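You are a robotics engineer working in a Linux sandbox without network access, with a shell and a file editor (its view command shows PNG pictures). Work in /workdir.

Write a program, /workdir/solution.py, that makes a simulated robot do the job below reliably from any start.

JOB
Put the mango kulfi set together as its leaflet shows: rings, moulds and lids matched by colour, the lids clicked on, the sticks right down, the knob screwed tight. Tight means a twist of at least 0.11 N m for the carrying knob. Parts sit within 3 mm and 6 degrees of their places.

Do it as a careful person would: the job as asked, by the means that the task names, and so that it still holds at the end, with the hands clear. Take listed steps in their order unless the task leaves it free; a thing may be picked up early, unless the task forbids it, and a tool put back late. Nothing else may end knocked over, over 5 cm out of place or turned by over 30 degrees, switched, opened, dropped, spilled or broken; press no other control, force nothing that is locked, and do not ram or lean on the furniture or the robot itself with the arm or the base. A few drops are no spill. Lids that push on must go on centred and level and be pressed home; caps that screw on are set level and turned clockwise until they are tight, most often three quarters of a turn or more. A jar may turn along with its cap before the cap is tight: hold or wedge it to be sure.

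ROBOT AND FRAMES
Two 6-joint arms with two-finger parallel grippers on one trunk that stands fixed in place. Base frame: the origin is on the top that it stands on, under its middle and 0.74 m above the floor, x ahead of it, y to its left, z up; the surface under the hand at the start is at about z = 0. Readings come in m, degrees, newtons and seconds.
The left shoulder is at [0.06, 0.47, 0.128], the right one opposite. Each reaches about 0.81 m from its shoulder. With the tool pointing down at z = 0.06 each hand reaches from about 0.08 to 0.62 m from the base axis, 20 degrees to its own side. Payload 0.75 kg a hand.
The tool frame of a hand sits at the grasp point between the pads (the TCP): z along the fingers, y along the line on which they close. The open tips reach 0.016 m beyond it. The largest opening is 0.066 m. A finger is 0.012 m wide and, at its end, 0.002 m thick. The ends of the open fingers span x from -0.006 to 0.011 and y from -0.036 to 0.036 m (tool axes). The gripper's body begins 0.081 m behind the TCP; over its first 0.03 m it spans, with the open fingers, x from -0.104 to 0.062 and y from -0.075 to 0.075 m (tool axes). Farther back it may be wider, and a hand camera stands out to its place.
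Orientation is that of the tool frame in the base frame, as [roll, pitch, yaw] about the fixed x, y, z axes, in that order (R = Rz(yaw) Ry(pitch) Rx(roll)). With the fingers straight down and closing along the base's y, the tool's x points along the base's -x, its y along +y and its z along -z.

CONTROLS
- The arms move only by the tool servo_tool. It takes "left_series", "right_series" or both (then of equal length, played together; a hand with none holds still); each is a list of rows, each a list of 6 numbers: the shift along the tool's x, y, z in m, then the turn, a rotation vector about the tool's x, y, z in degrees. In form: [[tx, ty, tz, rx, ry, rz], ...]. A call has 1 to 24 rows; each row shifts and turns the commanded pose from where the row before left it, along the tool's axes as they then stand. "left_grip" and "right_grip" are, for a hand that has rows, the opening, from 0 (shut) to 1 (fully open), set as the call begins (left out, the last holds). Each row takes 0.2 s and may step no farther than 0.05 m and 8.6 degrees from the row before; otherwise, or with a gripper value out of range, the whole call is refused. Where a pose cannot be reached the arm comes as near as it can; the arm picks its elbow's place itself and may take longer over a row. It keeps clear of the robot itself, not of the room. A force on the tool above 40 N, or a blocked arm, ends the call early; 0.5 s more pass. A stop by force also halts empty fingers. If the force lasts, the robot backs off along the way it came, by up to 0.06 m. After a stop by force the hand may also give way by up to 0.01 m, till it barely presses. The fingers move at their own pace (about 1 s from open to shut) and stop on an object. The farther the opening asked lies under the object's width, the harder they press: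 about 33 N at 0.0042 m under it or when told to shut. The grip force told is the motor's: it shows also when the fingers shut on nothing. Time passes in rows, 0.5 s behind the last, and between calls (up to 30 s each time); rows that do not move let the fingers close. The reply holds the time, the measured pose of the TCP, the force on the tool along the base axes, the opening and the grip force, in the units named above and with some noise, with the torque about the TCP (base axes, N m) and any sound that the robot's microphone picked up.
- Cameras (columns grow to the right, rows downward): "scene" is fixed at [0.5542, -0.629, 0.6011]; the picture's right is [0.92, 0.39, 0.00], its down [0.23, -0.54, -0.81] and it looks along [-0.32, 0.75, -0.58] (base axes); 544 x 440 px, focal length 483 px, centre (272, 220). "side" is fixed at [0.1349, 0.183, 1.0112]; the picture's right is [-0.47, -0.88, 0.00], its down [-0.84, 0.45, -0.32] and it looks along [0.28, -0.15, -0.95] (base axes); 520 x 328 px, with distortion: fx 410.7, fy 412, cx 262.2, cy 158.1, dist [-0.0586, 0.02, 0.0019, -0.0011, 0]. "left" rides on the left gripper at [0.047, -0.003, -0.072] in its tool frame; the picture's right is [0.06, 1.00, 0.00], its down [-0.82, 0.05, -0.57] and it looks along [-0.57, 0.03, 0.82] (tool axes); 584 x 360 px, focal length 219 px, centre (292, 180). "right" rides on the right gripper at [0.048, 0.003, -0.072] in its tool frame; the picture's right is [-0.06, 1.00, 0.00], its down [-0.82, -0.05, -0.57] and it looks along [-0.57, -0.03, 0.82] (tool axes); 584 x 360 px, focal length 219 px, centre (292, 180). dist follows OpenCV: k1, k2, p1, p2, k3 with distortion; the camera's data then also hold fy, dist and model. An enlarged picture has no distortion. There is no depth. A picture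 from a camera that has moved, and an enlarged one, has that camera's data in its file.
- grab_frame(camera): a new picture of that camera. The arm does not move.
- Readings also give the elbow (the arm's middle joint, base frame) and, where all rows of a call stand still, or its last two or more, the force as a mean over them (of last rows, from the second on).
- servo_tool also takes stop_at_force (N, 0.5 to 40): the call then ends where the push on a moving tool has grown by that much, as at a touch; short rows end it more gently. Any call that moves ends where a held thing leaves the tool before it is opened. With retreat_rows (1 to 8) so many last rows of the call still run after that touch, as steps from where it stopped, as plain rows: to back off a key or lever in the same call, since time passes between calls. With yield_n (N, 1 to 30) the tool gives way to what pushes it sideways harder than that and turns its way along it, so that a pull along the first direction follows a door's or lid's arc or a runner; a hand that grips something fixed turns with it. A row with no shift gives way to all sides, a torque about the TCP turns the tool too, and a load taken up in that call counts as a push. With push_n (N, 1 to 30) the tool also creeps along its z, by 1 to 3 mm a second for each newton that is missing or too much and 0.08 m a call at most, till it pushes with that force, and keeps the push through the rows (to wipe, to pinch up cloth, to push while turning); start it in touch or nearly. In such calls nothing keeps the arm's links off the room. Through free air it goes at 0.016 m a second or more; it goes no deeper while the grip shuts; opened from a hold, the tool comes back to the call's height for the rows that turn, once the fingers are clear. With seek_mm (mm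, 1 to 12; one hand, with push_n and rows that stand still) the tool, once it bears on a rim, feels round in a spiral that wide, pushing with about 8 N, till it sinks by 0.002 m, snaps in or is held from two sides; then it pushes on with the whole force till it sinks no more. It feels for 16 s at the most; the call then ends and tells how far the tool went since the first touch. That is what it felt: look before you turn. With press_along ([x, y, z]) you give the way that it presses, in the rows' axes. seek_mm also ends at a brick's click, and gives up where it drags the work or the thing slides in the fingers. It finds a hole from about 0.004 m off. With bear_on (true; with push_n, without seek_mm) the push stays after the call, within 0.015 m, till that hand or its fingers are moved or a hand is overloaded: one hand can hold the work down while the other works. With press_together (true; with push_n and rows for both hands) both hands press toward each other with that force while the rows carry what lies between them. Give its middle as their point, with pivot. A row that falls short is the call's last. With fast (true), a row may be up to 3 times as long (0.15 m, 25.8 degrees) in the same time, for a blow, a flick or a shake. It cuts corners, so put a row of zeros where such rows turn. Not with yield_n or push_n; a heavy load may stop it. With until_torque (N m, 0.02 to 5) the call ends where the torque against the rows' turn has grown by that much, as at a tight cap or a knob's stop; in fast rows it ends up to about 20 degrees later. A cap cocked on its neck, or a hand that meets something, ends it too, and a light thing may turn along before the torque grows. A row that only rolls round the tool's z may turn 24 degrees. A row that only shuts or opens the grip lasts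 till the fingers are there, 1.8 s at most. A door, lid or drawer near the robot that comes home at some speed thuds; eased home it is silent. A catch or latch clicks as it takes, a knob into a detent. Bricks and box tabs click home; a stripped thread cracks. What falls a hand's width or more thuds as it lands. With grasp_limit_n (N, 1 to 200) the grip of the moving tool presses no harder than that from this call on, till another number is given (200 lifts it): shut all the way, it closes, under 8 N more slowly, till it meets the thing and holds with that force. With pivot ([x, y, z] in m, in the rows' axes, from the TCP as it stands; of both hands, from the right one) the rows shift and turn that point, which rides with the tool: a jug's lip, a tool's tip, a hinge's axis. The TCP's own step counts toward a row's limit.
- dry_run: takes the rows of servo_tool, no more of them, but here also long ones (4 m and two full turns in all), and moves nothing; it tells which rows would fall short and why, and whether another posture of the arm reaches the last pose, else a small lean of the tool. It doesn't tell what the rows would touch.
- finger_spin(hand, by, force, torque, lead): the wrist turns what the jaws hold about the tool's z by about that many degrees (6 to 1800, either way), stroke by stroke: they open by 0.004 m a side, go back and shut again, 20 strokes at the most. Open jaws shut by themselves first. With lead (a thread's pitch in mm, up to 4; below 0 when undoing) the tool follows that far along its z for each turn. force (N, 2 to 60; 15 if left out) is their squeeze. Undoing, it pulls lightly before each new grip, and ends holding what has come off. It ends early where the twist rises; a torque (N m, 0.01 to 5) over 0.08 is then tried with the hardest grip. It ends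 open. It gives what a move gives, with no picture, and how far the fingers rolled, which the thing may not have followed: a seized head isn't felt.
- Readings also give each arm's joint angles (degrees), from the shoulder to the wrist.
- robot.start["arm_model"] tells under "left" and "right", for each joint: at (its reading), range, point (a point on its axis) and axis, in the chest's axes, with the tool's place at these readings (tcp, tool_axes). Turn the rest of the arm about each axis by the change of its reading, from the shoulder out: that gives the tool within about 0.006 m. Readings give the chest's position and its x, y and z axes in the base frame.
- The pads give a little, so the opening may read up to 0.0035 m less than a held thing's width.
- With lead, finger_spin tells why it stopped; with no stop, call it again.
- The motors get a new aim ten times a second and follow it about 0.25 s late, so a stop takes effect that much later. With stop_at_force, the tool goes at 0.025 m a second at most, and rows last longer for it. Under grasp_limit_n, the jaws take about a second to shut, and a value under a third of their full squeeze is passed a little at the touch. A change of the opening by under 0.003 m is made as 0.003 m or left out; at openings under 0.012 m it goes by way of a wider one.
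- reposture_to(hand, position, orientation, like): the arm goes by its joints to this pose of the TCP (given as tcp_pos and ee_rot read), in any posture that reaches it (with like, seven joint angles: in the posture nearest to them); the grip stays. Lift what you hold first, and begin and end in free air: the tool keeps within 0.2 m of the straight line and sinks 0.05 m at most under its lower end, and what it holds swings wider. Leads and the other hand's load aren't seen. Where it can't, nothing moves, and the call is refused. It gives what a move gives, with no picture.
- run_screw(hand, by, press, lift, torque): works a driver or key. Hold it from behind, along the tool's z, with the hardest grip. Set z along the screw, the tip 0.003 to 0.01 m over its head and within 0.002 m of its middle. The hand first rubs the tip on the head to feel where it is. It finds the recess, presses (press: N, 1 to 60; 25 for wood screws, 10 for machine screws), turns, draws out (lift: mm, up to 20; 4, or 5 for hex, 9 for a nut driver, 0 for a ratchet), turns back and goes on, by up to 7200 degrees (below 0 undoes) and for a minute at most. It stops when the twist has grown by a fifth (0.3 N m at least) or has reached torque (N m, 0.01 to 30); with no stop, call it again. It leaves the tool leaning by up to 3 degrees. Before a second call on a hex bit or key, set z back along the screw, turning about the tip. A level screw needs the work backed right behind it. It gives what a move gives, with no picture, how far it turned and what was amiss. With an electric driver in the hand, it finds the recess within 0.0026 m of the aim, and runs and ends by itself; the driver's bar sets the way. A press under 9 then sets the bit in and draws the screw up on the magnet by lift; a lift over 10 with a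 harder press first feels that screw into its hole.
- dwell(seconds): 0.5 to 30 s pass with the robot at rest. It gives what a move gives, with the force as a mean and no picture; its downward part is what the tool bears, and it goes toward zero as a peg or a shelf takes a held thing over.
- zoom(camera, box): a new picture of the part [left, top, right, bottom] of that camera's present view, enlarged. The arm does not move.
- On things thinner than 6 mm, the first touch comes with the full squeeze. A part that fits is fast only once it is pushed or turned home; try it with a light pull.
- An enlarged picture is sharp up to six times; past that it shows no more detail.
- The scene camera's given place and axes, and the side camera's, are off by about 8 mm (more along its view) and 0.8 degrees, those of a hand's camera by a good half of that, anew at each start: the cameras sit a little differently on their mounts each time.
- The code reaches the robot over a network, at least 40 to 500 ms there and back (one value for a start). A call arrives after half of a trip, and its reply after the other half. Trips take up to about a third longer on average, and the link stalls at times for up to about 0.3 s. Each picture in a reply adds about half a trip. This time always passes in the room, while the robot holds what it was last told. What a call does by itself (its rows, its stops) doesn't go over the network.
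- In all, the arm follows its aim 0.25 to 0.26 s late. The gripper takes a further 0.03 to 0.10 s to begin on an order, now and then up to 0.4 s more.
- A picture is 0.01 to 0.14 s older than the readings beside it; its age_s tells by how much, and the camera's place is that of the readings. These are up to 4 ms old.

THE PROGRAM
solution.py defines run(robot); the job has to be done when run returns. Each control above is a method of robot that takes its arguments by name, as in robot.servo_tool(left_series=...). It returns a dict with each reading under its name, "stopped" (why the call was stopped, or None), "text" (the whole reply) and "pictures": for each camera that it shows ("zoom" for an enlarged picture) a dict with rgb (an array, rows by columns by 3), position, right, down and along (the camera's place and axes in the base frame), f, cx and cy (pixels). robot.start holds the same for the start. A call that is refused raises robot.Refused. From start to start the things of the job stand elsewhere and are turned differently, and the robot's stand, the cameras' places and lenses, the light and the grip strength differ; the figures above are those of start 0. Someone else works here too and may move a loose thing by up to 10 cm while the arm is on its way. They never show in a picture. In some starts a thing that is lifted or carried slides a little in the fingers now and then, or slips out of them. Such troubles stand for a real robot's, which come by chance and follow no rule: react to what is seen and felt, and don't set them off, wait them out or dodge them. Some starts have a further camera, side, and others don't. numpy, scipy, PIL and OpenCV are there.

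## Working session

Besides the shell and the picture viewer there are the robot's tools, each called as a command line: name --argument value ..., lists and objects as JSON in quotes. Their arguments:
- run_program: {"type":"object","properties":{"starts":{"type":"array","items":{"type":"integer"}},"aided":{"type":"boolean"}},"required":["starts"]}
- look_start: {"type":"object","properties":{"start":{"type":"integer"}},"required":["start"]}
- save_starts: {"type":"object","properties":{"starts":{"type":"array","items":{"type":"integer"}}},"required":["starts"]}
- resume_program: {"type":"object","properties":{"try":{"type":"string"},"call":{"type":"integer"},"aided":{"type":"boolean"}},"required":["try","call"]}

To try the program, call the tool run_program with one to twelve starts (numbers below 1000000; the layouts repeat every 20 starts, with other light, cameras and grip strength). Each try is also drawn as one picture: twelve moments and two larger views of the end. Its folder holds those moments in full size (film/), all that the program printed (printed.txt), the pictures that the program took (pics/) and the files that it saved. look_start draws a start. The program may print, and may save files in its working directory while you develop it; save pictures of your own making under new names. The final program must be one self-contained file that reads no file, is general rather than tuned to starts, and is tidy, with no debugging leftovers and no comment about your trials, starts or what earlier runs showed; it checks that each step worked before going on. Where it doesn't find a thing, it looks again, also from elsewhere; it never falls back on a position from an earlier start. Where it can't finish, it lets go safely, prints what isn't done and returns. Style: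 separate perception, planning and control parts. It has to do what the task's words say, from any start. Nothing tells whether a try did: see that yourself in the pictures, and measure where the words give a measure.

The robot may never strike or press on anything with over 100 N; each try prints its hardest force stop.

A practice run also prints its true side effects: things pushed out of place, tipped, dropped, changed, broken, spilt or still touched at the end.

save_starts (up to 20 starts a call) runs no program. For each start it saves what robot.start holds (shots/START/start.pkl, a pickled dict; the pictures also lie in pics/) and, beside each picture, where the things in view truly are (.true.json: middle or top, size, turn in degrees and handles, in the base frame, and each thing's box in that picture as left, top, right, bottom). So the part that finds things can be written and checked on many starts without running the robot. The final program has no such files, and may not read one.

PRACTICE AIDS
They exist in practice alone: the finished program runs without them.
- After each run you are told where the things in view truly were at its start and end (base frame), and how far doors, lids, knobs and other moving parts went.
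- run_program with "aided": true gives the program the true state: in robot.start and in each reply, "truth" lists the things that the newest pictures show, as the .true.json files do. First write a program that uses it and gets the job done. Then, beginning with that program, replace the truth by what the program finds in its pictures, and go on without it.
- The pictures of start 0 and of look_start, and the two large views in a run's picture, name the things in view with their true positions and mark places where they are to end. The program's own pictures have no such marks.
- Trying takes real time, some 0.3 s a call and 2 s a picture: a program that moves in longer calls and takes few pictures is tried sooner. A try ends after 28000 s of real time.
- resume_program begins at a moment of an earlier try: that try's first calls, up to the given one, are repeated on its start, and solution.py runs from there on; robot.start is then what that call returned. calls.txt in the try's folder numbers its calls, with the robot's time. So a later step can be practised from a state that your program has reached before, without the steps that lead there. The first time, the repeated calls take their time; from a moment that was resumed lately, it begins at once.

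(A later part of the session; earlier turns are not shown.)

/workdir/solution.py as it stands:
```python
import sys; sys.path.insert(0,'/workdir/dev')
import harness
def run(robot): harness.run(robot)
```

View /workdir/view/m.png

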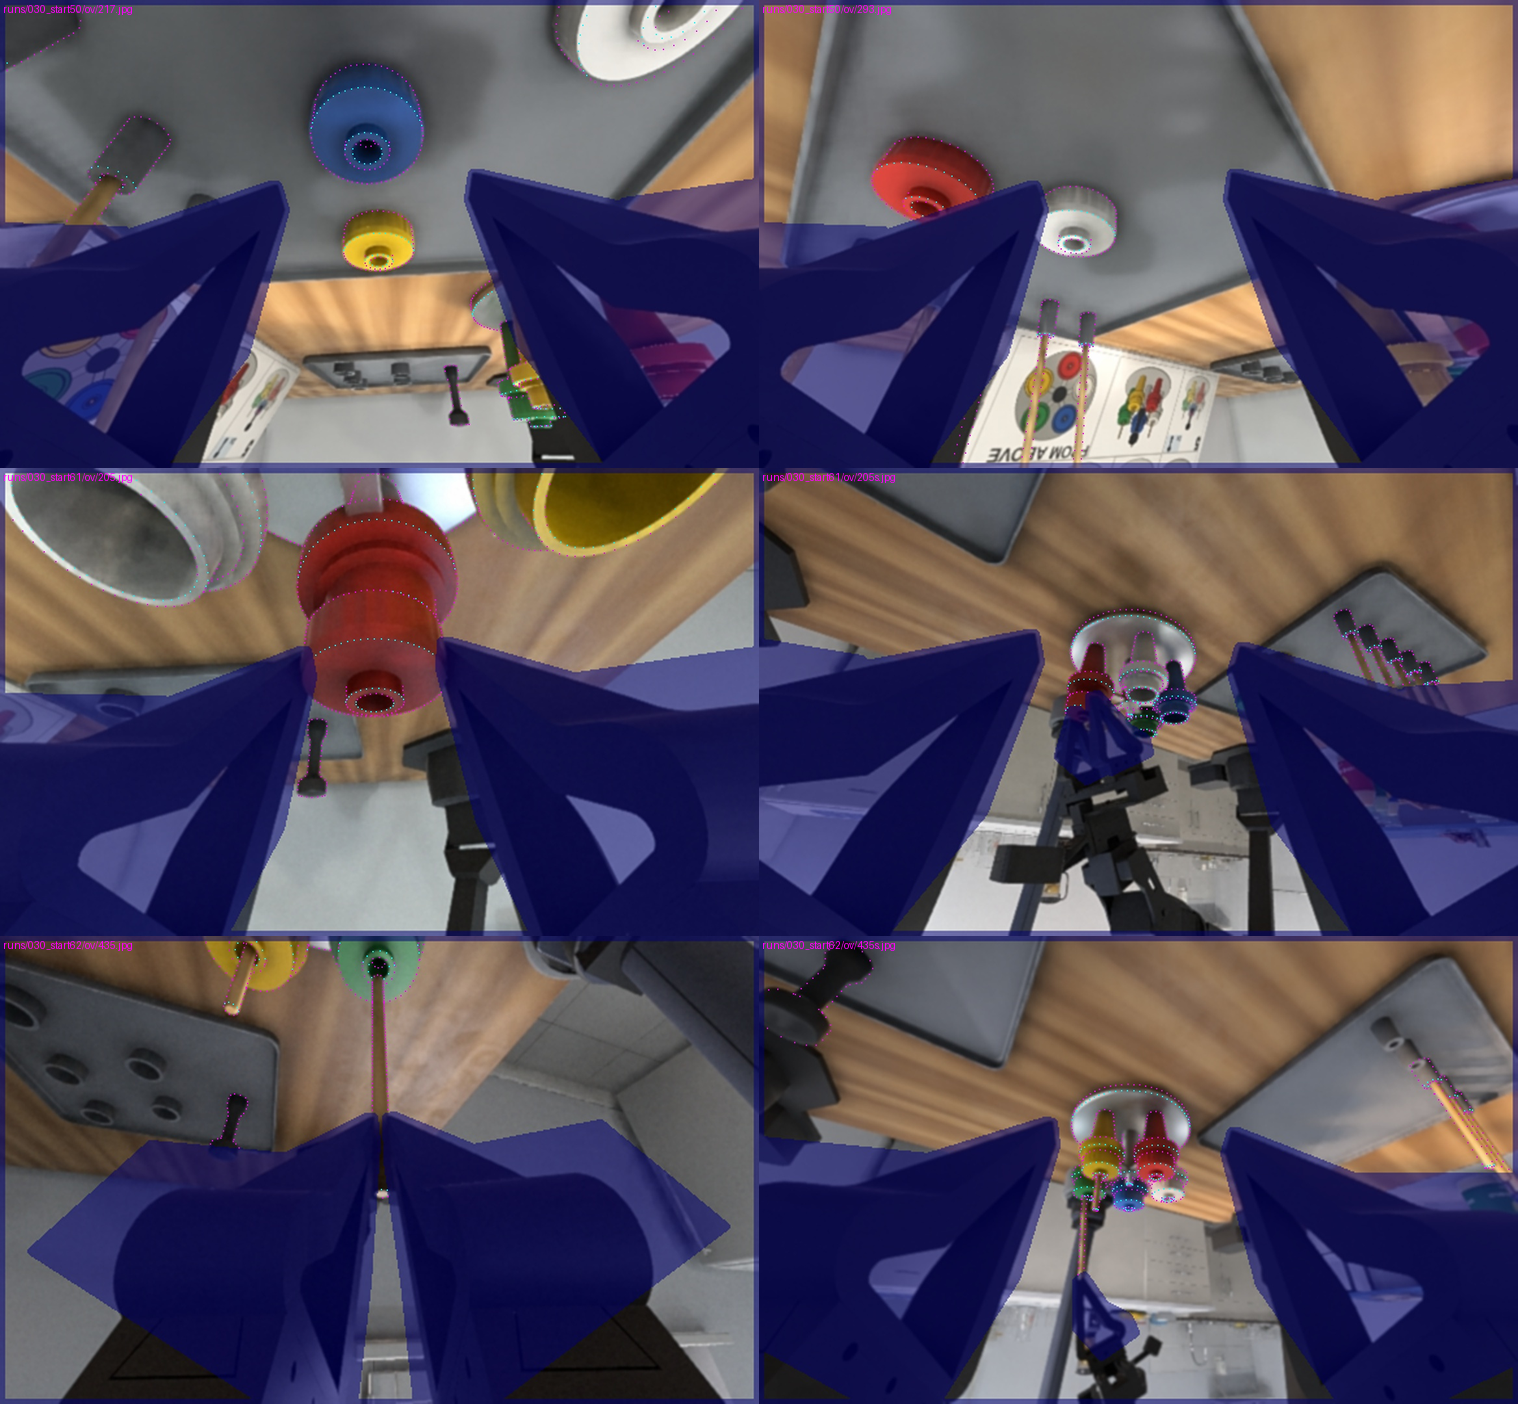

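```bash
cd /workdir && ls && cat build.sh && wc -l src/* && awk 'length>120 {print FILENAME": "FNR": "length}' src/* && cat src/00_doc.txt src/10_geometry* src/20_parts*
```

```text
build.sh
dev
lids.sh
montage.py
o.sh
ortho.py
pics
runs
shots
solution.py
span.sh
src
src_proto
start0
sum.py
view
#!/bin/bash
cd /workdir; cat src/00_doc.txt src/[1-9]*.py > solution.py; python3 -m py_compile solution.py && rm -rf __pycache__; wc -l solution.py
    7 src/00_doc.txt
  145 src/10_geometry.py
  150 src/20_parts.py
   94 src/30_picture.py
  376 src/40_world.py
   98 src/45_sight.py
  186 src/50_plan.py
  147 src/60_control.py
  354 src/70_skills.py
  103 src/80_job.py
 1660 total
src/20_parts.py: 37: 124
src/50_plan.py: 20: 121
src/50_plan.py: 163: 121
src/60_control.py: 70: 121
src/70_skills.py: 72: 121
src/70_skills.py: 159: 126
src/70_skills.py: 177: 126
src/70_skills.py: 300: 121
src/70_skills.py: 353: 122
src/80_job.py: 79: 121
"""Puts the mango kulfi set together: moulds into their rings, lids on, sticks in, knob screwed tight.

The arms' readings are some millimetres and degrees off, so the hands' cameras keep one joint estimate of the
arms' errors and of every part's pose, by fitting the parts' outlines to the edges in their pictures. The stand
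is first slid to where both hands reach over it; the left hand then fits the moulds and the knob, and the right
hand the lids and the sticks.
"""
from contextlib import suppress
from functools import partial

import cv2
import numpy as np
from scipy import ndimage
from scipy.spatial.transform import Rotation

MM = 1e-3
DEG = np.pi / 180
UP = np.array([0.0, 0.0, 1.0])
HANDS = ("left", "right")
SIDE = {"left": 1, "right": -1}


class Trouble(Exception):
    """A step did not work."""


def other_hand(hand):
    return HANDS[1 - HANDS.index(hand)]


# ======================================================================================
# Geometry
# ======================================================================================

def rotation(vector):
    return cv2.Rodrigues(np.asarray(vector, float))[0]


def rotvec(matrix):
    return Rotation.from_matrix(matrix).as_rotvec()


def pose(position=(0, 0, 0), axes=None):
    result = np.eye(4)
    result[:3, 3] = position
    if axes is not None:
        result[:3, :3] = axes
    return result


def inverse(frame):
    return pose(-frame[:3, :3].T @ frame[:3, 3], frame[:3, :3].T)


def carry(frame, points):
    return np.asarray(points) @ frame[:3, :3].T + frame[:3, 3]


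def raised(frame, height):
    return pose(height * UP) @ frame


def unit(vectors):
    vectors = np.asarray(vectors, float)
    return vectors / np.maximum(np.linalg.norm(vectors, axis=-1, keepdims=True), 1e-12)


def polar(radius, angle):
    return np.array([radius * np.cos(angle), radius * np.sin(angle), 0.0])


def lattice(xs, ys, zs):
    return np.stack(np.meshgrid(xs, ys, zs, indexing="ij"), axis=-1)


def bearing(vector):
    return np.arctan2(vector[1], vector[0])


def wrapped(angle):
    return (angle + np.pi) % (2 * np.pi) - np.pi


def swing(start, end):
    """The shortest rotation that takes one direction to another."""
    axis = np.cross(start, end)
    return rotation(unit(axis) * np.arctan2(np.linalg.norm(axis), start @ end))


def tilt_of(frame):
    return np.arccos(np.clip(frame[2, 2], -1, 1))


def gap(goal, frame):
    """Shift and turn, in base axes, from a frame to a goal."""
    return np.r_[goal[:3, 3] - frame[:3, 3], rotvec(goal[:3, :3] @ frame[:3, :3].T)]


def between(start, end, share):
    step = share * gap(end, start)
    return pose(start[:3, 3] + step[:3], rotation(step[3:]) @ start[:3, :3])


def spread(shift, turn):
    """Six standard deviations from millimetres and degrees, each one number or three."""
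    return np.maximum(np.r_[np.ones(3) * shift * MM, np.ones(3) * turn * DEG], 1e-5)


class Chain:
    """The nominal kinematics of one arm."""

    JOINTS = [0, 1, 3, 4, 5, 6]

    def __init__(self, start, hand):
        model, chest = start["arm_model"][hand], np.array(start["chest position"])
        self.zero = np.array(model["at"])[self.JOINTS] * DEG
        self.limits = np.array(model["range"])[self.JOINTS] * DEG
        self.points = np.array(model["point"])[self.JOINTS] + chest
        self.axes = unit(np.array(model["axis"])[self.JOINTS])
        self.tool = pose(model["tcp"] + chest, Rotation.from_matrix(np.transpose(model["tool_axes"])).as_matrix())
        self.shoulder = self.points[1]
        self.span = np.linalg.norm(np.diff(self.points[[1, 2, 4]], axis=0), axis=1).sum()
        self.hand_length = np.linalg.norm(self.tool[:3, 3] - self.points[4])

    def screws(self, joints):
        """The tool's pose, and a point and the direction of each joint's axis."""
        frame, points, axes = np.eye(4), [], []
        for point, axis, angle in zip(self.points, self.axes, joints - self.zero):
            points.append(carry(frame, point))
            axes.append(frame[:3, :3] @ axis)
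            turn = rotation(axis * angle)
            frame = frame @ pose(point - turn @ point, turn)
        return frame @ self.tool, np.array(points), np.array(axes)

    def forward(self, joints):
        return self.screws(joints)[0]

    def jacobian(self, joints):
        tool, points, axes = self.screws(joints)
        return np.vstack([np.cross(axes, tool[:3, 3] - points).T, axes.T])

    def solve(self, goal, joints):
        """The joints near the given ones that bring the tool to a pose, or as near as may be."""
        for _ in range(60):
            jacobian = self.jacobian(joints)
            step = np.linalg.solve(jacobian.T @ jacobian + 1e-5 * np.eye(6),
                                   jacobian.T @ gap(goal, self.forward(joints)))
            joints = joints + step * min(1.0, 0.25 / max(abs(step).max(), 1e-9))
            if abs(step).max() < 1e-6:
                break
        return joints


# ======================================================================================
# The parts of the set and the fingers
# ======================================================================================

RING_COLOURS = ("blue", "green", "yellow", "red", "white")  # clockwise, seen from above
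RING_CIRCLE = 56 * MM
RING_TOP = 80 * MM
STAND_RADIUS = 86 * MM
LID_TOP = 16 * MM
TRAY_FLOOR = 4 * MM
SEAT_HEIGHT = {"mould": 14 * MM, "lid": 70 * MM, "stick": -66 * MM, "knob": 81.3 * MM}  # over the host's underside
DEPTH = {"mould": 66 * MM, "lid": 12 * MM, "stick": 88 * MM, "knob": 12.2 * MM}  # how far a part goes into its place
THREAD = 7.1 * MM  # how far the knob goes down from resting on the stud to being tight
PITCH = 1.25 * MM
RESTING = {"lid": 1.7 * MM, "knob": THREAD}  # how far over its seat a part rests till it is pressed or turned

# Half cross-sections (radius, height) in millimetres, anticlockwise.
PROFILES = {
    "stand": [(0, 0), (85.6, 0), (85.6, 9.9), (12, 9.9), (12, 80), (3.75, 80), (3.75, 93.5), (0, 93.5)],
    "ring": [(20.1, 69.6), (27, 69.6), (27, 80), (20.1, 80)],
    "mould": [(0, 0), (11, 0), (18.5, 66), (22.5, 66), (18.7, 69), (17.6, 82), (15.4, 82), (9, 2), (0, 2)],
    "socket": [(13.5, 0), (15.5, 0), (15.5, 18), (13.5, 18)],
    "lid": [(19, 0), (22, 0), (21.6, 16.1), (8.5, 16.1), (8.5, 22), (5.6, 22), (3.5, 14), (18, 14)],
    "stick": [(0, 0), (2.96, 0), (2.96, 130), (0, 130)],
    "holder": [(3.6, 0), (7.65, 0), (6.9, 30), (3.6, 30)],
    "knob": [(0, 0), (11.6, 0), (11.6, 14), (6.9, 26), (6.9, 66), (15.7, 74), (15.7, 86.4), (14.5, 88), (0, 88)],
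}

PAD = np.array([2.5, 0, 10]) * MM  # the point between the fingertips at which parts are held
FINGERTIP = np.array([7, 0, 16]) * MM  # the point between the corners that touch first when the hand leans

# One finger in the tool frame, in millimetres; y counts from its inner face.
FINGER_EDGES = [((8, 2.4, 16), (13.4, 15.4, -12)), ((8, 0, 16), (-1.7, 0, 16)), ((-1.7, 0, 16), (-19.4, 5.1, -30))]
FINGER_HULLS = [
    [(8, 0, 16), (-2, 0, 16), (8, 2.6, 16), (17, 25, -30), (-19, 25, -30), (-19, 3, -30), (20, 0, -30)],
    [(19, 16, -26), (24, 22, -34), (33, 26, -44), (32, 26, -60), (22, 3, -62), (-19, 3, -30), (-19, 26, -30), (-5, 3, -66)],
]


class Solid:
    """A turned shape of one colour, whose axis is parallel to the z of the thing it belongs to."""

    def __init__(self, shape, colour, offset=(0, 0, 0)):
        self.profile = np.array(PROFILES[shape]) * MM
        self.colour, self.offset = colour, np.array(offset, float)
        side = np.roll(self.profile, -1, axis=0) - self.profile
        self.normals = unit(side[:, ::-1] * [1, -1])
        low, high = self.profile.min(axis=0), self.profile.max(axis=0)
        self.middle = self.offset + (low[1] + high[1]) / 2 * UP
        self.extent = np.hypot(high[0], (high[1] - low[1]) / 2)

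    def edges(self, eye, spacing):
        """Rows of point, tangent, outward normal and an outline flag for the edges that face an eye."""
        eye = eye - self.offset
        distance, towards = np.hypot(eye[0], eye[1]) + 1e-9, bearing(eye)
        found = []

        def add(radius, height, angle, along, normal, outline):
            cos, sin = np.cos(angle), np.sin(angle)
            tangent = (-sin, cos, 0) if along is None else (along[0] * cos, along[0] * sin, along[1])
            found.append(np.stack(np.broadcast_arrays(
                radius * cos, radius * sin, height, *tangent, normal[0] * cos, normal[0] * sin, normal[1], outline), 1))

        for k, (radius, height) in enumerate(self.profile):
            before, after = self.normals[k - 1], self.normals[k]
            if radius > 0:
                angle = np.linspace(0, 2 * np.pi, max(10, int(2 * np.pi * radius / spacing)), endpoint=False)
                first, second = (normal[0] * (distance * np.cos(angle - towards) - radius)
                                 + normal[1] * (eye[2] - height) > 0 for normal in (before, after))
                convex = before[0] * after[1] > before[1] * after[0]
                keep = convex & ((first ^ second) | (first & second & (before @ after < 0.6)))
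                add(radius, height, angle[keep], None, unit(before + after), (first ^ second)[keep])
            if after[0] > 0.1:
                cosine = (radius - after[1] / after[0] * (eye[2] - height)) / distance
                side = self.profile[(k + 1) % len(self.profile)] - self.profile[k]
                count = int(np.linalg.norm(side) / spacing + 0.5)
                share = (np.arange(count) + 0.5) / max(count, 1)
                for sign in (1, -1) if abs(cosine) < 1 else ():
                    add(radius + share * side[0], height + share * side[1],
                        towards + sign * np.arccos(cosine), unit(side), after, True)
        rows = np.concatenate(found)
        rows[:, :3] += self.offset
        return rows

    def hides(self, eye, points):
        """Whether this solid lies between an eye and each of some points."""
        rays = points - eye
        near = np.linalg.norm(np.cross(unit(rays), self.middle - eye), axis=1) < self.extent
        hidden = np.zeros(len(points), bool)
        (x, y, z), (dx, dy, dz) = eye - self.offset, rays[near].T[:, :, None]
        (r0, z0), (r1, z1) = self.profile.T, np.roll(self.profile, -1, axis=0).T
        with np.errstate(divide="ignore", invalid="ignore"):
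            share = (z0 - z) / dz
            radius = np.hypot(x + share * dx, y + share * dy)
            hit = (z0 == z1) & ((radius - r0) * (radius - r1) < 0) & (share > 0) & (share < 1)
            slope = (r1 - r0) / (z1 - z0)
            level = r0 + slope * (z - z0)
            a, b = dx * dx + dy * dy - (slope * dz) ** 2, x * dx + y * dy - level * slope * dz
            root = np.sqrt(b * b - a * (x * x + y * y - level * level))
            for share in ((-b - root) / a, (-b + root) / a):
                hit |= ((z + share * dz - z0) * (z + share * dz - z1) < 0) & (share > 0) & (share < 1)
        hidden[near] = hit.any(axis=1)
        return hidden


class Thing:
    """A part. It belongs at `home` on its host; it now rides on a parent (table, hand or part) at about `seat`."""

    def __init__(self, kind, colour, host=None):
        self.kind, self.colour, self.name = kind, colour, f"{colour} {kind}"
        self.host, self.home = host, SEAT_HEIGHT.get(kind, 0) * UP + (ring_place(colour) if kind == "mould" else 0)
        self.body = [Solid(kind, colour)]
        if kind == "stand":
            self.body += [Solid("ring", ring, ring_place(ring)) for ring in RING_COLOURS]
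        self.rest = {"mould": [Solid("socket", None)], "stick": [Solid("holder", "grey")]}.get(kind, [])
        self.height = self.body[0].profile[:, 1].max()
        self.radius = self.body[0].profile[:, 0].max()
        self.parent, self.seat, self.pivot = None, None, 0.0
        self.on_tray = kind != "stand"  # still as it was laid out

    @property
    def solids(self):
        return self.body + self.rest if self.on_tray else self.body

    @property
    def in_set(self):
        return self.kind == "stand" or isinstance(self.parent, Thing)


def ring_place(colour):
    return polar(RING_CIRCLE, -72 * DEG * RING_COLOURS.index(colour))


def finger_points(points, opening, side):
    return (np.array(points) * MM + [0, opening / 2, 0]) * [1, side, 1]


def finger_edges(opening):
    """Rows like those of Solid.edges for the fingertips."""
    rows = []
    for side in (1, -1):
        middle = finger_points((5, 5, 0), opening, side)
        for edge in FINGER_EDGES:
            start, end = finger_points(edge, opening, side)
            for share in np.linspace(0.15, 0.85, 10):
                point = start + share * (end - start)
                rows.append([*point, *unit(end - start), *unit(point - middle), 1])
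    return np.array(rows)
```

```bash
cd /workdir && cat src/30_picture.py src/40_world.py
```

```text
# ======================================================================================
# Perception: pictures
# ======================================================================================

def ramp(values, low, high):
    return np.clip((values - low) / (high - low), 0, 1)


def sample(image, pixels):
    """Bilinear samples of an image at an array of (column, row) places."""
    flat = pixels.reshape(-1, 2).astype(np.float32)
    grid = np.resize(flat, (len(flat) // 1024 + 1, 1024, 2))
    values = cv2.remap(image, grid, None, cv2.INTER_LINEAR, borderMode=cv2.BORDER_CONSTANT)
    return values.reshape(-1, *image.shape[2:])[:len(flat)].reshape(pixels.shape[:-1] + image.shape[2:])


class Picture:
    """One picture of a hand's camera, with the joints and the opening at which it was taken."""

    def __init__(self, shot, hand, joints, opening):
        self.hand, self.joints, self.opening = hand, joints, opening
        self.focal, self.centre = shot["f"], np.array([shot["cx"], shot["cy"]]) - 0.5
        self.image = cv2.GaussianBlur(shot["rgb"].astype(np.float32), (0, 0), 0.7)
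        self.clear = np.ones(self.image.shape[:2], np.float32)
        self.grain = self._edge_directions()
        self.colours = self._colour_maps()

    def _edge_directions(self):
        """The edge direction as a doubled angle, fading where there is no clear edge."""
        across, down = (cv2.Sobel(np.sqrt(self.image), cv2.CV_32F, dx, 1 - dx) / 8 for dx in (1, 0))
        xx, yy, xy = (cv2.GaussianBlur((a * b).sum(axis=2), (0, 0), 1.0)
                      for a, b in ((across, across), (down, down), (across, down)))
        return np.dstack([xx - yy, 2 * xy]) / (xx + yy + 0.03)[..., None]

    def _colour_maps(self):
        """For each colour, how well every pixel matches it, from 0 to 1."""
        top, bottom = self.image.max(axis=2), self.image.min(axis=2)
        neutral = (bottom > 0.72 * top) & (top > 65) & (top < 235)
        cast = np.median(self.image[neutral], axis=0) if neutral.sum() > 500 else np.full(3, 120.0)
        balanced = (self.image * (cast.mean() / cast) ** 0.7 / 255).astype(np.float32)
        hue, chroma, value = cv2.split(cv2.cvtColor(balanced, cv2.COLOR_RGB2HSV))
        value = value * 255 / np.percentile(top[:len(top) // 2], 50)

        def tone(middle, width, least):
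            return ramp(-abs((hue - middle + 180) % 360 - 180), -1.5 * width, -0.7 * width) \
                * ramp(chroma, least, least + 0.15) * ramp(value, 0.2, 0.35)

        pale = ramp(-chroma, -0.35, -0.2)
        return {"red": tone(0, 10, 0.25), "yellow": tone(48, 8, 0.35), "green": tone(130, 28, 0.15),
                "blue": tone(216, 16, 0.25), "bamboo": tone(35, 12, 0.25), "wood": tone(27, 11, 0.2),
                "white": pale * ramp(value, 0.7, 1.4), "grey": pale * ramp(-value, -1.1, -0.5),
                "black": ramp(-value, -0.75, -0.35), "steel": pale}

    def project(self, points):
        """Pixels of points that are given in the camera's frame."""
        return self.centre + self.focal * points[..., :2] / np.maximum(points[..., 2:], 1e-3)

    def trace(self, frame, rows):
        """Pixels and outward picture normals of edge rows, given the frame that takes them to the camera."""
        pixels = self.project(carry(frame, rows[:, :3]))
        along = unit(self.project(carry(frame, rows[:, :3] + 1e-4 * rows[:, 3:6])) - pixels)
        normals = along[:, ::-1] * [1, -1]
        outward = self.project(carry(frame, rows[:, :3] + 1e-4 * rows[:, 6:9])) - pixels
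        return pixels, normals * np.where((normals * outward).sum(axis=1) < 0, -1, 1)[:, None]

    def mask(self, hulls):
        """Leave out the border and what some convex hulls, given in the camera's frame, cover."""
        covered = np.zeros(self.clear.shape, np.uint8)
        for hull in hulls:
            cv2.fillConvexPoly(covered, cv2.convexHull(self.project(hull).round().astype(np.int32)), 1)
        covered[[0, -1]] = covered[:, [0, -1]] = 1
        self.clear = (cv2.distanceTransform(1 - covered, cv2.DIST_L2, 3) > 2 + self.focal / 150).astype(np.float32)

    def likeness(self, pixels, normals, outline, colour):
        """Per edge sample: how well an edge runs there, and how well it bounds a colour."""
        grain = sample(self.grain, pixels)
        edge = grain[..., 0] * (normals[:, 0] ** 2 - normals[:, 1] ** 2) + grain[..., 1] * 2 * normals.prod(axis=1)
        inside, outside = (sample(self.colours[colour], pixels + side * normals) for side in (-1.5, 2.5))
        return edge, inside - 0.7 * outside * outline

    def find_edges(self, pixels, normals, reach):
        """The offset along each normal to the likeliest edge within reach, and that edge's contrast."""
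        offsets = np.arange(-reach - 1, reach + 1.01, 0.5)
        line = pixels[:, None] + offsets[:, None] * normals[:, None]
        beside = (normals[:, ::-1] * [1, -1])[:, None]
        shades = sum(sample(self.image, line + side * beside) for side in (-1, 0, 1)) / 3
        contrast = np.linalg.norm(shades[:, 2:] - shades[:, :-2], axis=2)
        before, here, after = contrast[:, :-2], contrast[:, 1:-1], contrast[:, 2:]
        merit = ((here >= before) & (here > after)) * np.minimum(here, 30) * np.exp(-(offsets[2:-2] / reach) ** 2)
        best = np.arange(len(pixels)), merit.argmax(axis=1)
        fine = 0.25 * (before - after)[best] / np.minimum((before - 2 * here + after)[best], -1e-6)
        return offsets[2:-2][best[1]] + np.clip(fine, -0.5, 0.5), here[best] * (merit[best] > 0)


# ======================================================================================
# Perception: the joint estimate of the arms' errors and the parts' poses
# ======================================================================================

ARM_DOUBT = {"mount": spread(3, 0.5), "joints": np.array([1, 1, 1, 3, 3, 3]) * DEG,
             "slop": spread(0.3, 0.1), "eye": spread(7, 0.5)}
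HELD = spread((2, 1, 2), (2, 4, 0))
PINCHED = spread((2, 0.3, 2), (0.5, 4, 0))  # a stick, which lies flat between the pads
SEATED = spread((1.5, 1.5, 3), (2, 2, 0))
HANGING = spread((1.5, 1.5, 0), (1, 1, 0))  # the play of a mould in its ring
LEAST_SCORE = {"stand": 0.9, "mould": 0.6, "lid": 0.6, "stick": 0.42, "knob": 0.5}
SUPPORTED = 0.5  # the least share of a part's visible edges that a picture has to confirm


class Belief:
    """A Gaussian over named groups of six small displacements."""

    def __init__(self):
        self.slots, self.mean, self.cov = {}, np.zeros(0), np.zeros((0, 0))

    def __getitem__(self, key):
        return self.mean[self.slots[key]]

    def copy(self):
        twin = Belief()
        twin.slots, twin.mean, twin.cov = dict(self.slots), self.mean.copy(), self.cov.copy()
        return twin

    def reset(self, key, doubt, value=0.0):
        if key not in self.slots:
            self.slots[key] = slice(len(self.mean), len(self.mean) + 6)
            self.mean, self.cov = np.pad(self.mean, (0, 6)), np.pad(self.cov, (0, 6))
        slot = self.slots[key]
        self.mean[slot] = value
        self.cov[slot] = self.cov[:, slot] = 0
        self.cov[slot, slot] = np.diag(doubt ** 2)

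    def blur(self, key, doubt):
        self.cov[self.slots[key], self.slots[key]] += np.diag(doubt ** 2)


class Match:
    """Points of a part (or, with no part, of the fingers) and the edges at which a picture shows them."""

    def __init__(self, thing, picture, frame, rows, reach):
        pixels, self.normals = picture.trace(frame, rows)
        offsets, contrast = picture.find_edges(pixels, self.normals, reach)
        self.thing, self.picture, self.points = thing, picture, rows[:, :3]
        self.pixels = pixels + offsets[:, None] * self.normals
        self.weights = ramp(contrast, 3, 20) * np.where(rows[:, 9] > 0, 1.0, 0.6)
        self.confirmed = (abs(offsets) < 1.4) & (contrast > 5)
        self.support = self.confirmed.mean()

    def misfit(self, frame):
        return ((self.picture.project(carry(frame, self.points)) - self.pixels) * self.normals).sum(axis=1)


class World:
    """Where the hands and the parts truly are. Frames come with their twists per unknown."""

    def __init__(self, start):
        self.belief, self.things = Belief(), []
        self.chains = {hand: Chain(start, hand) for hand in HANDS}
        self.joints, self.openings, self.eyes, self.last_look = {}, {}, {}, {}
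        for hand in HANDS:
            shot = start["pictures"][hand]
            axes = Rotation.from_matrix(np.column_stack([shot["right"], shot["down"], shot["along"]])).as_matrix()
            self.eyes[hand] = inverse(read_pose(start, hand)) @ pose(shot["position"], axes)
            for name, doubt in ARM_DOUBT.items():
                self.belief.reset((hand, name), doubt)

    # ---- frames

    def _nudged(self, frame, twists, key, about=(0, 0, 0)):
        frame, value = frame @ pose(about), self.belief[key]
        axes, frame = frame[:3, :3], frame @ pose(value[:3], rotation(value[3:]))
        twist = np.block([[axes, np.cross(frame[:3, 3], axes.T).T], [np.zeros((3, 3)), axes]])
        return frame @ pose(-np.array(about)), {**twists, key: twist}

    def _mount(self, hand):
        return self._nudged(np.eye(4), {}, (hand, "mount"), self.chains[hand].shoulder)

    def _frame(self, owner):
        if owner is None:
            return np.eye(4), {}
        if isinstance(owner, Thing):
            frame, twists = self._frame(owner.parent)
            return self._nudged(frame @ owner.seat, twists, owner, owner.pivot * UP)
        mount, twists = self._mount(owner)
        tool, points, axes = self.chains[owner].screws(self.joints[owner] + self.belief[owner, "joints"])
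        points, axes = carry(mount, points), axes @ mount[:3, :3].T
        twists[owner, "joints"] = np.vstack([np.cross(points, axes).T, axes.T])
        return self._nudged(mount @ tool, twists, (owner, "slop"))

    def _camera(self, hand):
        frame, twists = self._nudged(*self._frame(hand), (hand, "eye"))
        return frame @ self.eyes[hand], twists

    def pose_of(self, owner):
        """The true pose of a hand's tool or of a part."""
        return self._frame(owner)[0]

    def camera(self, hand):
        return self._camera(hand)[0]

    def camera_of(self, picture):
        """Where an earlier picture was taken, by what is known now."""
        present, self.joints[picture.hand] = self.joints[picture.hand], picture.joints
        camera, self.joints[picture.hand] = self.camera(picture.hand), present
        return camera

    def joints_for(self, hand, goal, near):
        """The joint readings at which a hand's tool truly has a pose."""
        slop, offsets = self.belief[hand, "slop"], self.belief[hand, "joints"]
        nominal = inverse(self._mount(hand)[0]) @ goal @ inverse(pose(slop[:3], rotation(slop[3:])))
        return self.chains[hand].solve(nominal, near + offsets) - offsets

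    def put(self, thing, parent, frame, doubt, pivot=0.0):
        """Note that a part is at about a pose, and what it moves with from now on."""
        thing.seat, thing.parent, thing.pivot = inverse(self.pose_of(parent)) @ frame, parent, pivot
        self.belief.reset(thing, doubt)
        if thing not in self.things:
            self.things.append(thing)

    def shift(self, thing, frame):
        """Free a part that stands on the table, and start it from another pose."""
        offset = inverse(thing.seat) @ frame
        self.belief.reset(thing, doubt_on_table(thing), np.r_[offset[:3, 3], rotvec(offset[:3, :3])])

    def forget(self, thing):
        if thing in self.things:
            self.things.remove(thing)

    # ---- fitting to pictures

    def begin(self, picture, slop=ARM_DOUBT["slop"]):
        """Make ready to read the picture that a hand has just taken; after a move its pose has a new error."""
        hand = picture.hand
        if np.array_equal(picture.joints, self.last_look.get(hand)):
            self.belief.blur((hand, "slop"), ARM_DOUBT["slop"])
        else:
            self.belief.reset((hand, "slop"), slop)
            for name in ("mount", "joints"):
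                self.belief.blur((hand, name), 0.02 * ARM_DOUBT[name])
        self.last_look[hand] = picture.joints
        to_camera = inverse(self.camera(hand))
        own, others = ([carry(to_camera @ self.pose_of(each), finger_points(hull, self.openings[each], side))
                        for side in (1, -1) for hull in FINGER_HULLS] for each in (hand, other_hand(hand)))
        picture.mask(own + [hull for hull in others if hull[:, 2].min() > 0.05])

    def visible_edges(self, picture):
        """For each part in view: the frame from it to the camera, and the rows of its visible edges."""
        to_camera = inverse(self.camera(picture.hand))
        frames = {thing: to_camera @ self.pose_of(thing) for thing in self.things}
        owners, rows = [], []
        for thing, frame in frames.items():
            eye = inverse(frame)[:3, 3]
            for solid in (solid for solid in thing.solids if solid.colour):
                found = solid.edges(eye, max(0.8 * MM, 4 * np.linalg.norm(solid.middle - eye) / picture.focal))
                points = carry(frame, found[:, :3])
                rows.append(found[(points[:, 2] > 0.03) & (sample(picture.clear, picture.project(points)) > 0.5)])
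                owners += [self.things.index(thing)] * len(rows[-1])
        if not owners:
            return {}
        owners, rows = np.array(owners), np.concatenate(rows)
        points = rows[:, :3] + 0.3 * MM * rows[:, 6:9]
        for index, frame in enumerate(frames.values()):
            points[owners == index] = carry(frame, points[owners == index])
        shown = np.ones(len(rows), bool)
        for thing, frame in frames.items():
            back = inverse(frame)
            for solid in thing.solids:
                shown &= ~solid.hides(back[:3, 3], carry(back, points))
        return {thing: (frame, rows[shown & (owners == index)]) for index, (thing, frame) in enumerate(frames.items())
                if np.sum(shown & (owners == index)) >= 12}

    def _matches(self, pictures, reach, things, fingers):
        """A second picture is a side view from afar, which is read only for the set and what is held."""
        matches = []
        for picture in pictures:
            seen = {thing: edges for thing, edges in self.visible_edges(picture).items()
                    if thing in things and (picture is pictures[0] or thing.in_set or thing.parent in HANDS)}
            if fingers and picture.opening > 60 * MM:
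                seen[None] = (inverse(self.camera(picture.hand)) @ self.pose_of(picture.hand),
                              finger_edges(picture.opening))
            matches += [Match(thing, picture, frame, rows, reach) for thing, (frame, rows) in seen.items()]
        return matches

    def _solve(self, matches, prior, tolerances):
        """Robust Gauss-Newton steps, one per tolerance (pixels), from the present mean."""
        belief, known = self.belief, np.linalg.inv(prior.cov)
        for tolerance in tolerances:
            normal, pull = known.copy(), known @ (prior.mean - belief.mean)
            for match in matches:
                camera, moves = self._camera(match.picture.hand)
                frame, twists = self._frame(match.thing or match.picture.hand)
                misfit = match.misfit(inverse(camera) @ frame)
                points = carry(frame, match.points)
                x, y, depth = carry(inverse(camera), points).T
                slant = -(match.normals[:, 0] * x + match.normals[:, 1] * y) / depth
                slope = (np.column_stack([match.normals, slant]) * (match.picture.focal / depth)[:, None]) \
                    @ camera[:3, :3].T
                motion = np.zeros((6, len(belief.mean)))
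                for sign, group in ((1, twists), (-1, moves)):
                    for key, twist in group.items():
                        motion[:, belief.slots[key]] += sign * twist
                wrench = np.hstack([slope, np.cross(points, slope)])
                weights = match.weights / (1 + (misfit / tolerance) ** 2) / max(1.0, tolerance)
                normal += motion.T @ (wrench.T @ (wrench * weights[:, None])) @ motion
                pull -= motion.T @ (wrench.T @ (weights * misfit))
            belief.mean = belief.mean + np.linalg.solve(normal, pull)
        cov = np.linalg.inv(normal)
        belief.cov = (cov + cov.T) / 2

    def track(self, pictures, things, fingers=False, reaches=(5, 3, 2, 2)):
        """Fit the estimate to the edges of some parts, and of open fingers; returns the matches that hold."""
        prior = self.belief.copy()
        for reach in reaches:
            self._solve(self._matches(pictures, reach, things, fingers), prior, [reach / 4] * 3)
        matches = [match for match in self._matches(pictures, 2, things, fingers) if match.support > SUPPORTED]
        self._solve(matches, prior, [0.5] * 2)
        return matches

    def fuse(self, matches, prior):
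        """Refit settled matches under an earlier belief; parts that then disagree have been moved."""
        fitted = self.belief.mean.copy()
        parts = [match.thing for match in matches if match.thing and match.thing.parent is None]
        while True:
            self.belief.mean = fitted.copy()
            self._solve(matches, prior, [50, 10, 3, 1, 0.5, 0.5])
            change = self.belief.mean - prior.mean
            misfits = {match.thing: np.median(abs(match.misfit(
                inverse(self.camera(match.picture.hand)) @ self.pose_of(match.thing))))
                for match in matches if match.thing in parts}
            if not parts or (max(misfits.values()) < 0.8 and change @ np.linalg.solve(prior.cov, change) < 150):
                return
            moved = max(parts, key=misfits.get)
            parts = [thing for thing in parts if thing is not moved]
            prior.reset(moved, doubt_on_table(moved), fitted[prior.slots[moved]])

    # ---- detection

    def find_fingers(self, picture):
        """Find how the camera sits on its hand, by the open fingertips."""
        hand, rows = picture.hand, finger_edges(picture.opening)
        frame = inverse(self.eyes[hand])
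        _, normals = picture.trace(frame, rows)
        steps = np.arange(-16, 16.1, 1.0) * MM
        shifts = lattice(steps, steps, steps).reshape(-1, 3)
        edge, colour = picture.likeness(picture.project(carry(frame, rows[:, :3] - shifts[:, None])),
                                        normals, 1.0, "black")
        best = shifts[(edge + colour).mean(axis=1).argmax()]
        self.belief.reset((hand, "eye"), ARM_DOUBT["eye"], np.r_[best, 0, 0, 0])
        return bool(self.track([picture], [], fingers=True))

    def scores(self, picture, solids, frame, shifts):
        """How well a picture shows some solids at a frame that is moved by each of some small shifts."""
        camera = self.camera(picture.hand)
        to_camera = inverse(camera) @ frame
        eye, centre = inverse(to_camera)[:3, 3], carry(to_camera, solids[0].middle)
        if centre[2] < 0.04 or abs(picture.project(centre) - picture.centre).max() > 1.6 * picture.focal:
            return np.zeros(shifts.shape[:-1])
        total = seen = count = 0
        for solid in (solid for solid in solids if solid.colour):
            rows = solid.edges(eye, max(4 * MM, 4 * np.linalg.norm(centre) / picture.focal))
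            for other in solids:
                rows = rows[~other.hides(eye, rows[:, :3] + 0.3 * MM * rows[:, 6:9])]
            pixels = picture.project(carry(to_camera, rows[:, :3]) + (shifts @ camera[:3, :3])[..., None, :])
            edge, colour = picture.likeness(pixels, picture.trace(to_camera, rows)[1], rows[:, 9], solid.colour)
            clear = sample(picture.clear, pixels)
            total = total + np.stack([(edge * clear).sum(axis=-1), (colour * clear).sum(axis=-1)])
            seen, count = seen + clear.sum(axis=-1), count + len(rows)
        means = np.maximum(total / np.maximum(seen, 0.75 * count + 1), 0)
        return np.sqrt(means[0] * means[1])

    def score_map(self, picture, solids, frame, xs, ys):
        """The scores of some solids at a frame that is shifted to each place of a grid on the table."""
        scores, tile = np.zeros((len(xs), len(ys))), max(1, int(30 * MM / (xs[1] - xs[0])))
        for i in range(0, len(xs), tile):
            for j in range(0, len(ys), tile):
                places = lattice(xs[i:i + tile], ys[j:j + tile], [0])[:, :, 0]
                middle = places.mean(axis=(0, 1))
                scores[i:i + tile, j:j + tile] = self.scores(picture, solids, pose(middle) @ frame, places - middle)
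        return scores

    def find_held(self, picture, thing, count):
        """The likeliest poses of a held part that may have slid and turned between the fingers."""
        tool, frame = self.pose_of(thing.parent), self.pose_of(thing)
        pad, steps, angles = carry(tool, PAD), np.arange(-16, 17) * MM, np.arange(-30, 31, 2) * DEG
        shifts = lattice(steps, [0], steps)[:, 0] @ tool[:3, :3].T
        turned = [pose(pad, rotation(angle * tool[:3, 1])) @ pose(-pad) @ frame for angle in angles]
        scores = np.array([self.scores(picture, thing.body, each, shifts) for each in turned])
        return [pose(shifts[i, j]) @ turned[k] for k, i, j in peaks(scores, 2, count)]

    def try_out(self, pictures, thing, frame, doubt):
        """Fit a part from a pose, changing nothing; returns which of its edge points then hold, and where it is."""
        kept = self.belief, thing.seat
        self.belief = self.belief.copy()
        self.put(thing, thing.parent, frame, doubt, thing.pivot)
        self.track(pictures, [thing])
        confirmed = np.concatenate([[0.0]] + [match.confirmed for match in self._matches(pictures, 2, [thing], False)])
        fitted = inverse(self.pose_of(thing.parent)) @ self.pose_of(thing)
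        self.belief, thing.seat = kept
        return confirmed, self.pose_of(thing.parent) @ fitted

    def grid(self, picture, centre, radius):
        step = 1.3 * np.linalg.norm(self.camera(picture.hand)[:3, 3] - centre) / picture.focal
        offsets = np.arange(-radius, radius + step, step)
        return centre[0] + offsets, centre[1] + offsets

    def find_upright(self, picture, thing, centre, radius, count=1):
        """The best places, with their scores, where a part stands on a tray near a centre."""
        xs, ys = self.grid(picture, centre, radius)
        scores = self.score_map(picture, thing.solids, pose(TRAY_FLOOR * UP), xs, ys)
        found = []
        for _ in range(count):
            i, j = np.unravel_index(scores.argmax(), scores.shape)
            if scores[i, j] > LEAST_SCORE[thing.kind]:
                found.append((pose((xs[i], ys[j], TRAY_FLOOR)), scores[i, j]))
            scores[np.hypot(xs[:, None] - xs[i], ys - ys[j]) < 25 * MM] = 0
        return found

    def find_stand(self, picture, stand, centre, radius):
        """The stand's pose near a centre, from its coloured rings and what they hold, or None."""
        xs, ys = self.grid(picture, centre, radius + RING_CIRCLE)
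        step, maps = xs[1] - xs[0], {}
        to_stand = inverse(self.pose_of(stand)) if stand in self.things else None
        for colour in RING_COLOURS:
            solids = [Solid("ring", colour)] + [
                Solid(thing.kind, colour, (to_stand @ self.pose_of(thing))[2, 3] * UP) for thing in self.things
                if thing.colour == colour and isinstance(thing.parent, Thing)]
            maps[colour] = self.score_map(picture, solids, np.eye(4), xs, ys)
        slack = int(5 * MM / step) + 1
        widened = {colour: ndimage.maximum_filter(scores, 2 * slack + 1) for colour, scores in maps.items()}
        best = (0, None, None)
        for yaw in np.arange(0, 360, 4) * DEG:
            total = sum(ndimage.shift(widened[colour], -(rotation(yaw * UP) @ ring_place(colour))[:2] / step, order=0)
                        for colour in RING_COLOURS)
            if total.max() > best[0]:
                best = (total.max(), yaw, np.unravel_index(total.argmax(), total.shape))
        if best[0] < LEAST_SCORE["stand"]:
            return None
        model, seen, weights = [], [], []
        for colour in RING_COLOURS:
            place = np.array([xs[best[2][0]], ys[best[2][1]], 0]) + rotation(best[1] * UP) @ ring_place(colour)
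            scores = maps[colour] * (np.maximum(abs(xs[:, None] - place[0]), abs(ys - place[1])) < (slack + 1) * step)
            i, j = np.unravel_index(scores.argmax(), scores.shape)
            model.append(complex(*ring_place(colour)[:2]))
            seen.append(complex(xs[i], ys[j]))
            weights.append(scores[i, j] ** 4)
        model, seen, weights = np.array(model), np.array(seen), np.array(weights) / np.sum(weights)
        yaw = np.angle(weights @ ((seen - weights @ seen) * np.conj(model - weights @ model)))
        middle = weights @ (seen - model * np.exp(1j * yaw))
        return pose((middle.real, middle.imag, 0), rotation(yaw * UP))


def peaks(scores, reach, count):
    """The indices of the highest local maxima of an array, best first."""
    places = np.argwhere((scores == ndimage.maximum_filter(scores, 2 * reach + 1)) & (scores > 0))
    return places[np.argsort(-scores[tuple(places.T)])[:count]]


def doubt_in_hand(thing):
    return PINCHED if thing.kind == "stick" else HELD


def doubt_on_table(thing):
    if thing.kind == "stand":
        return spread((20, 20, 0), (0, 0, 10))
    return spread((20, 20, 0), 0) if thing.on_tray else spread((20, 20, 3), (2, 2, 0))


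def read_pose(reply, hand):
    return pose(reply[f"{hand}_tcp_pos"], Rotation.from_euler("xyz", reply[f"{hand}_ee_rot"], degrees=True).as_matrix())
```

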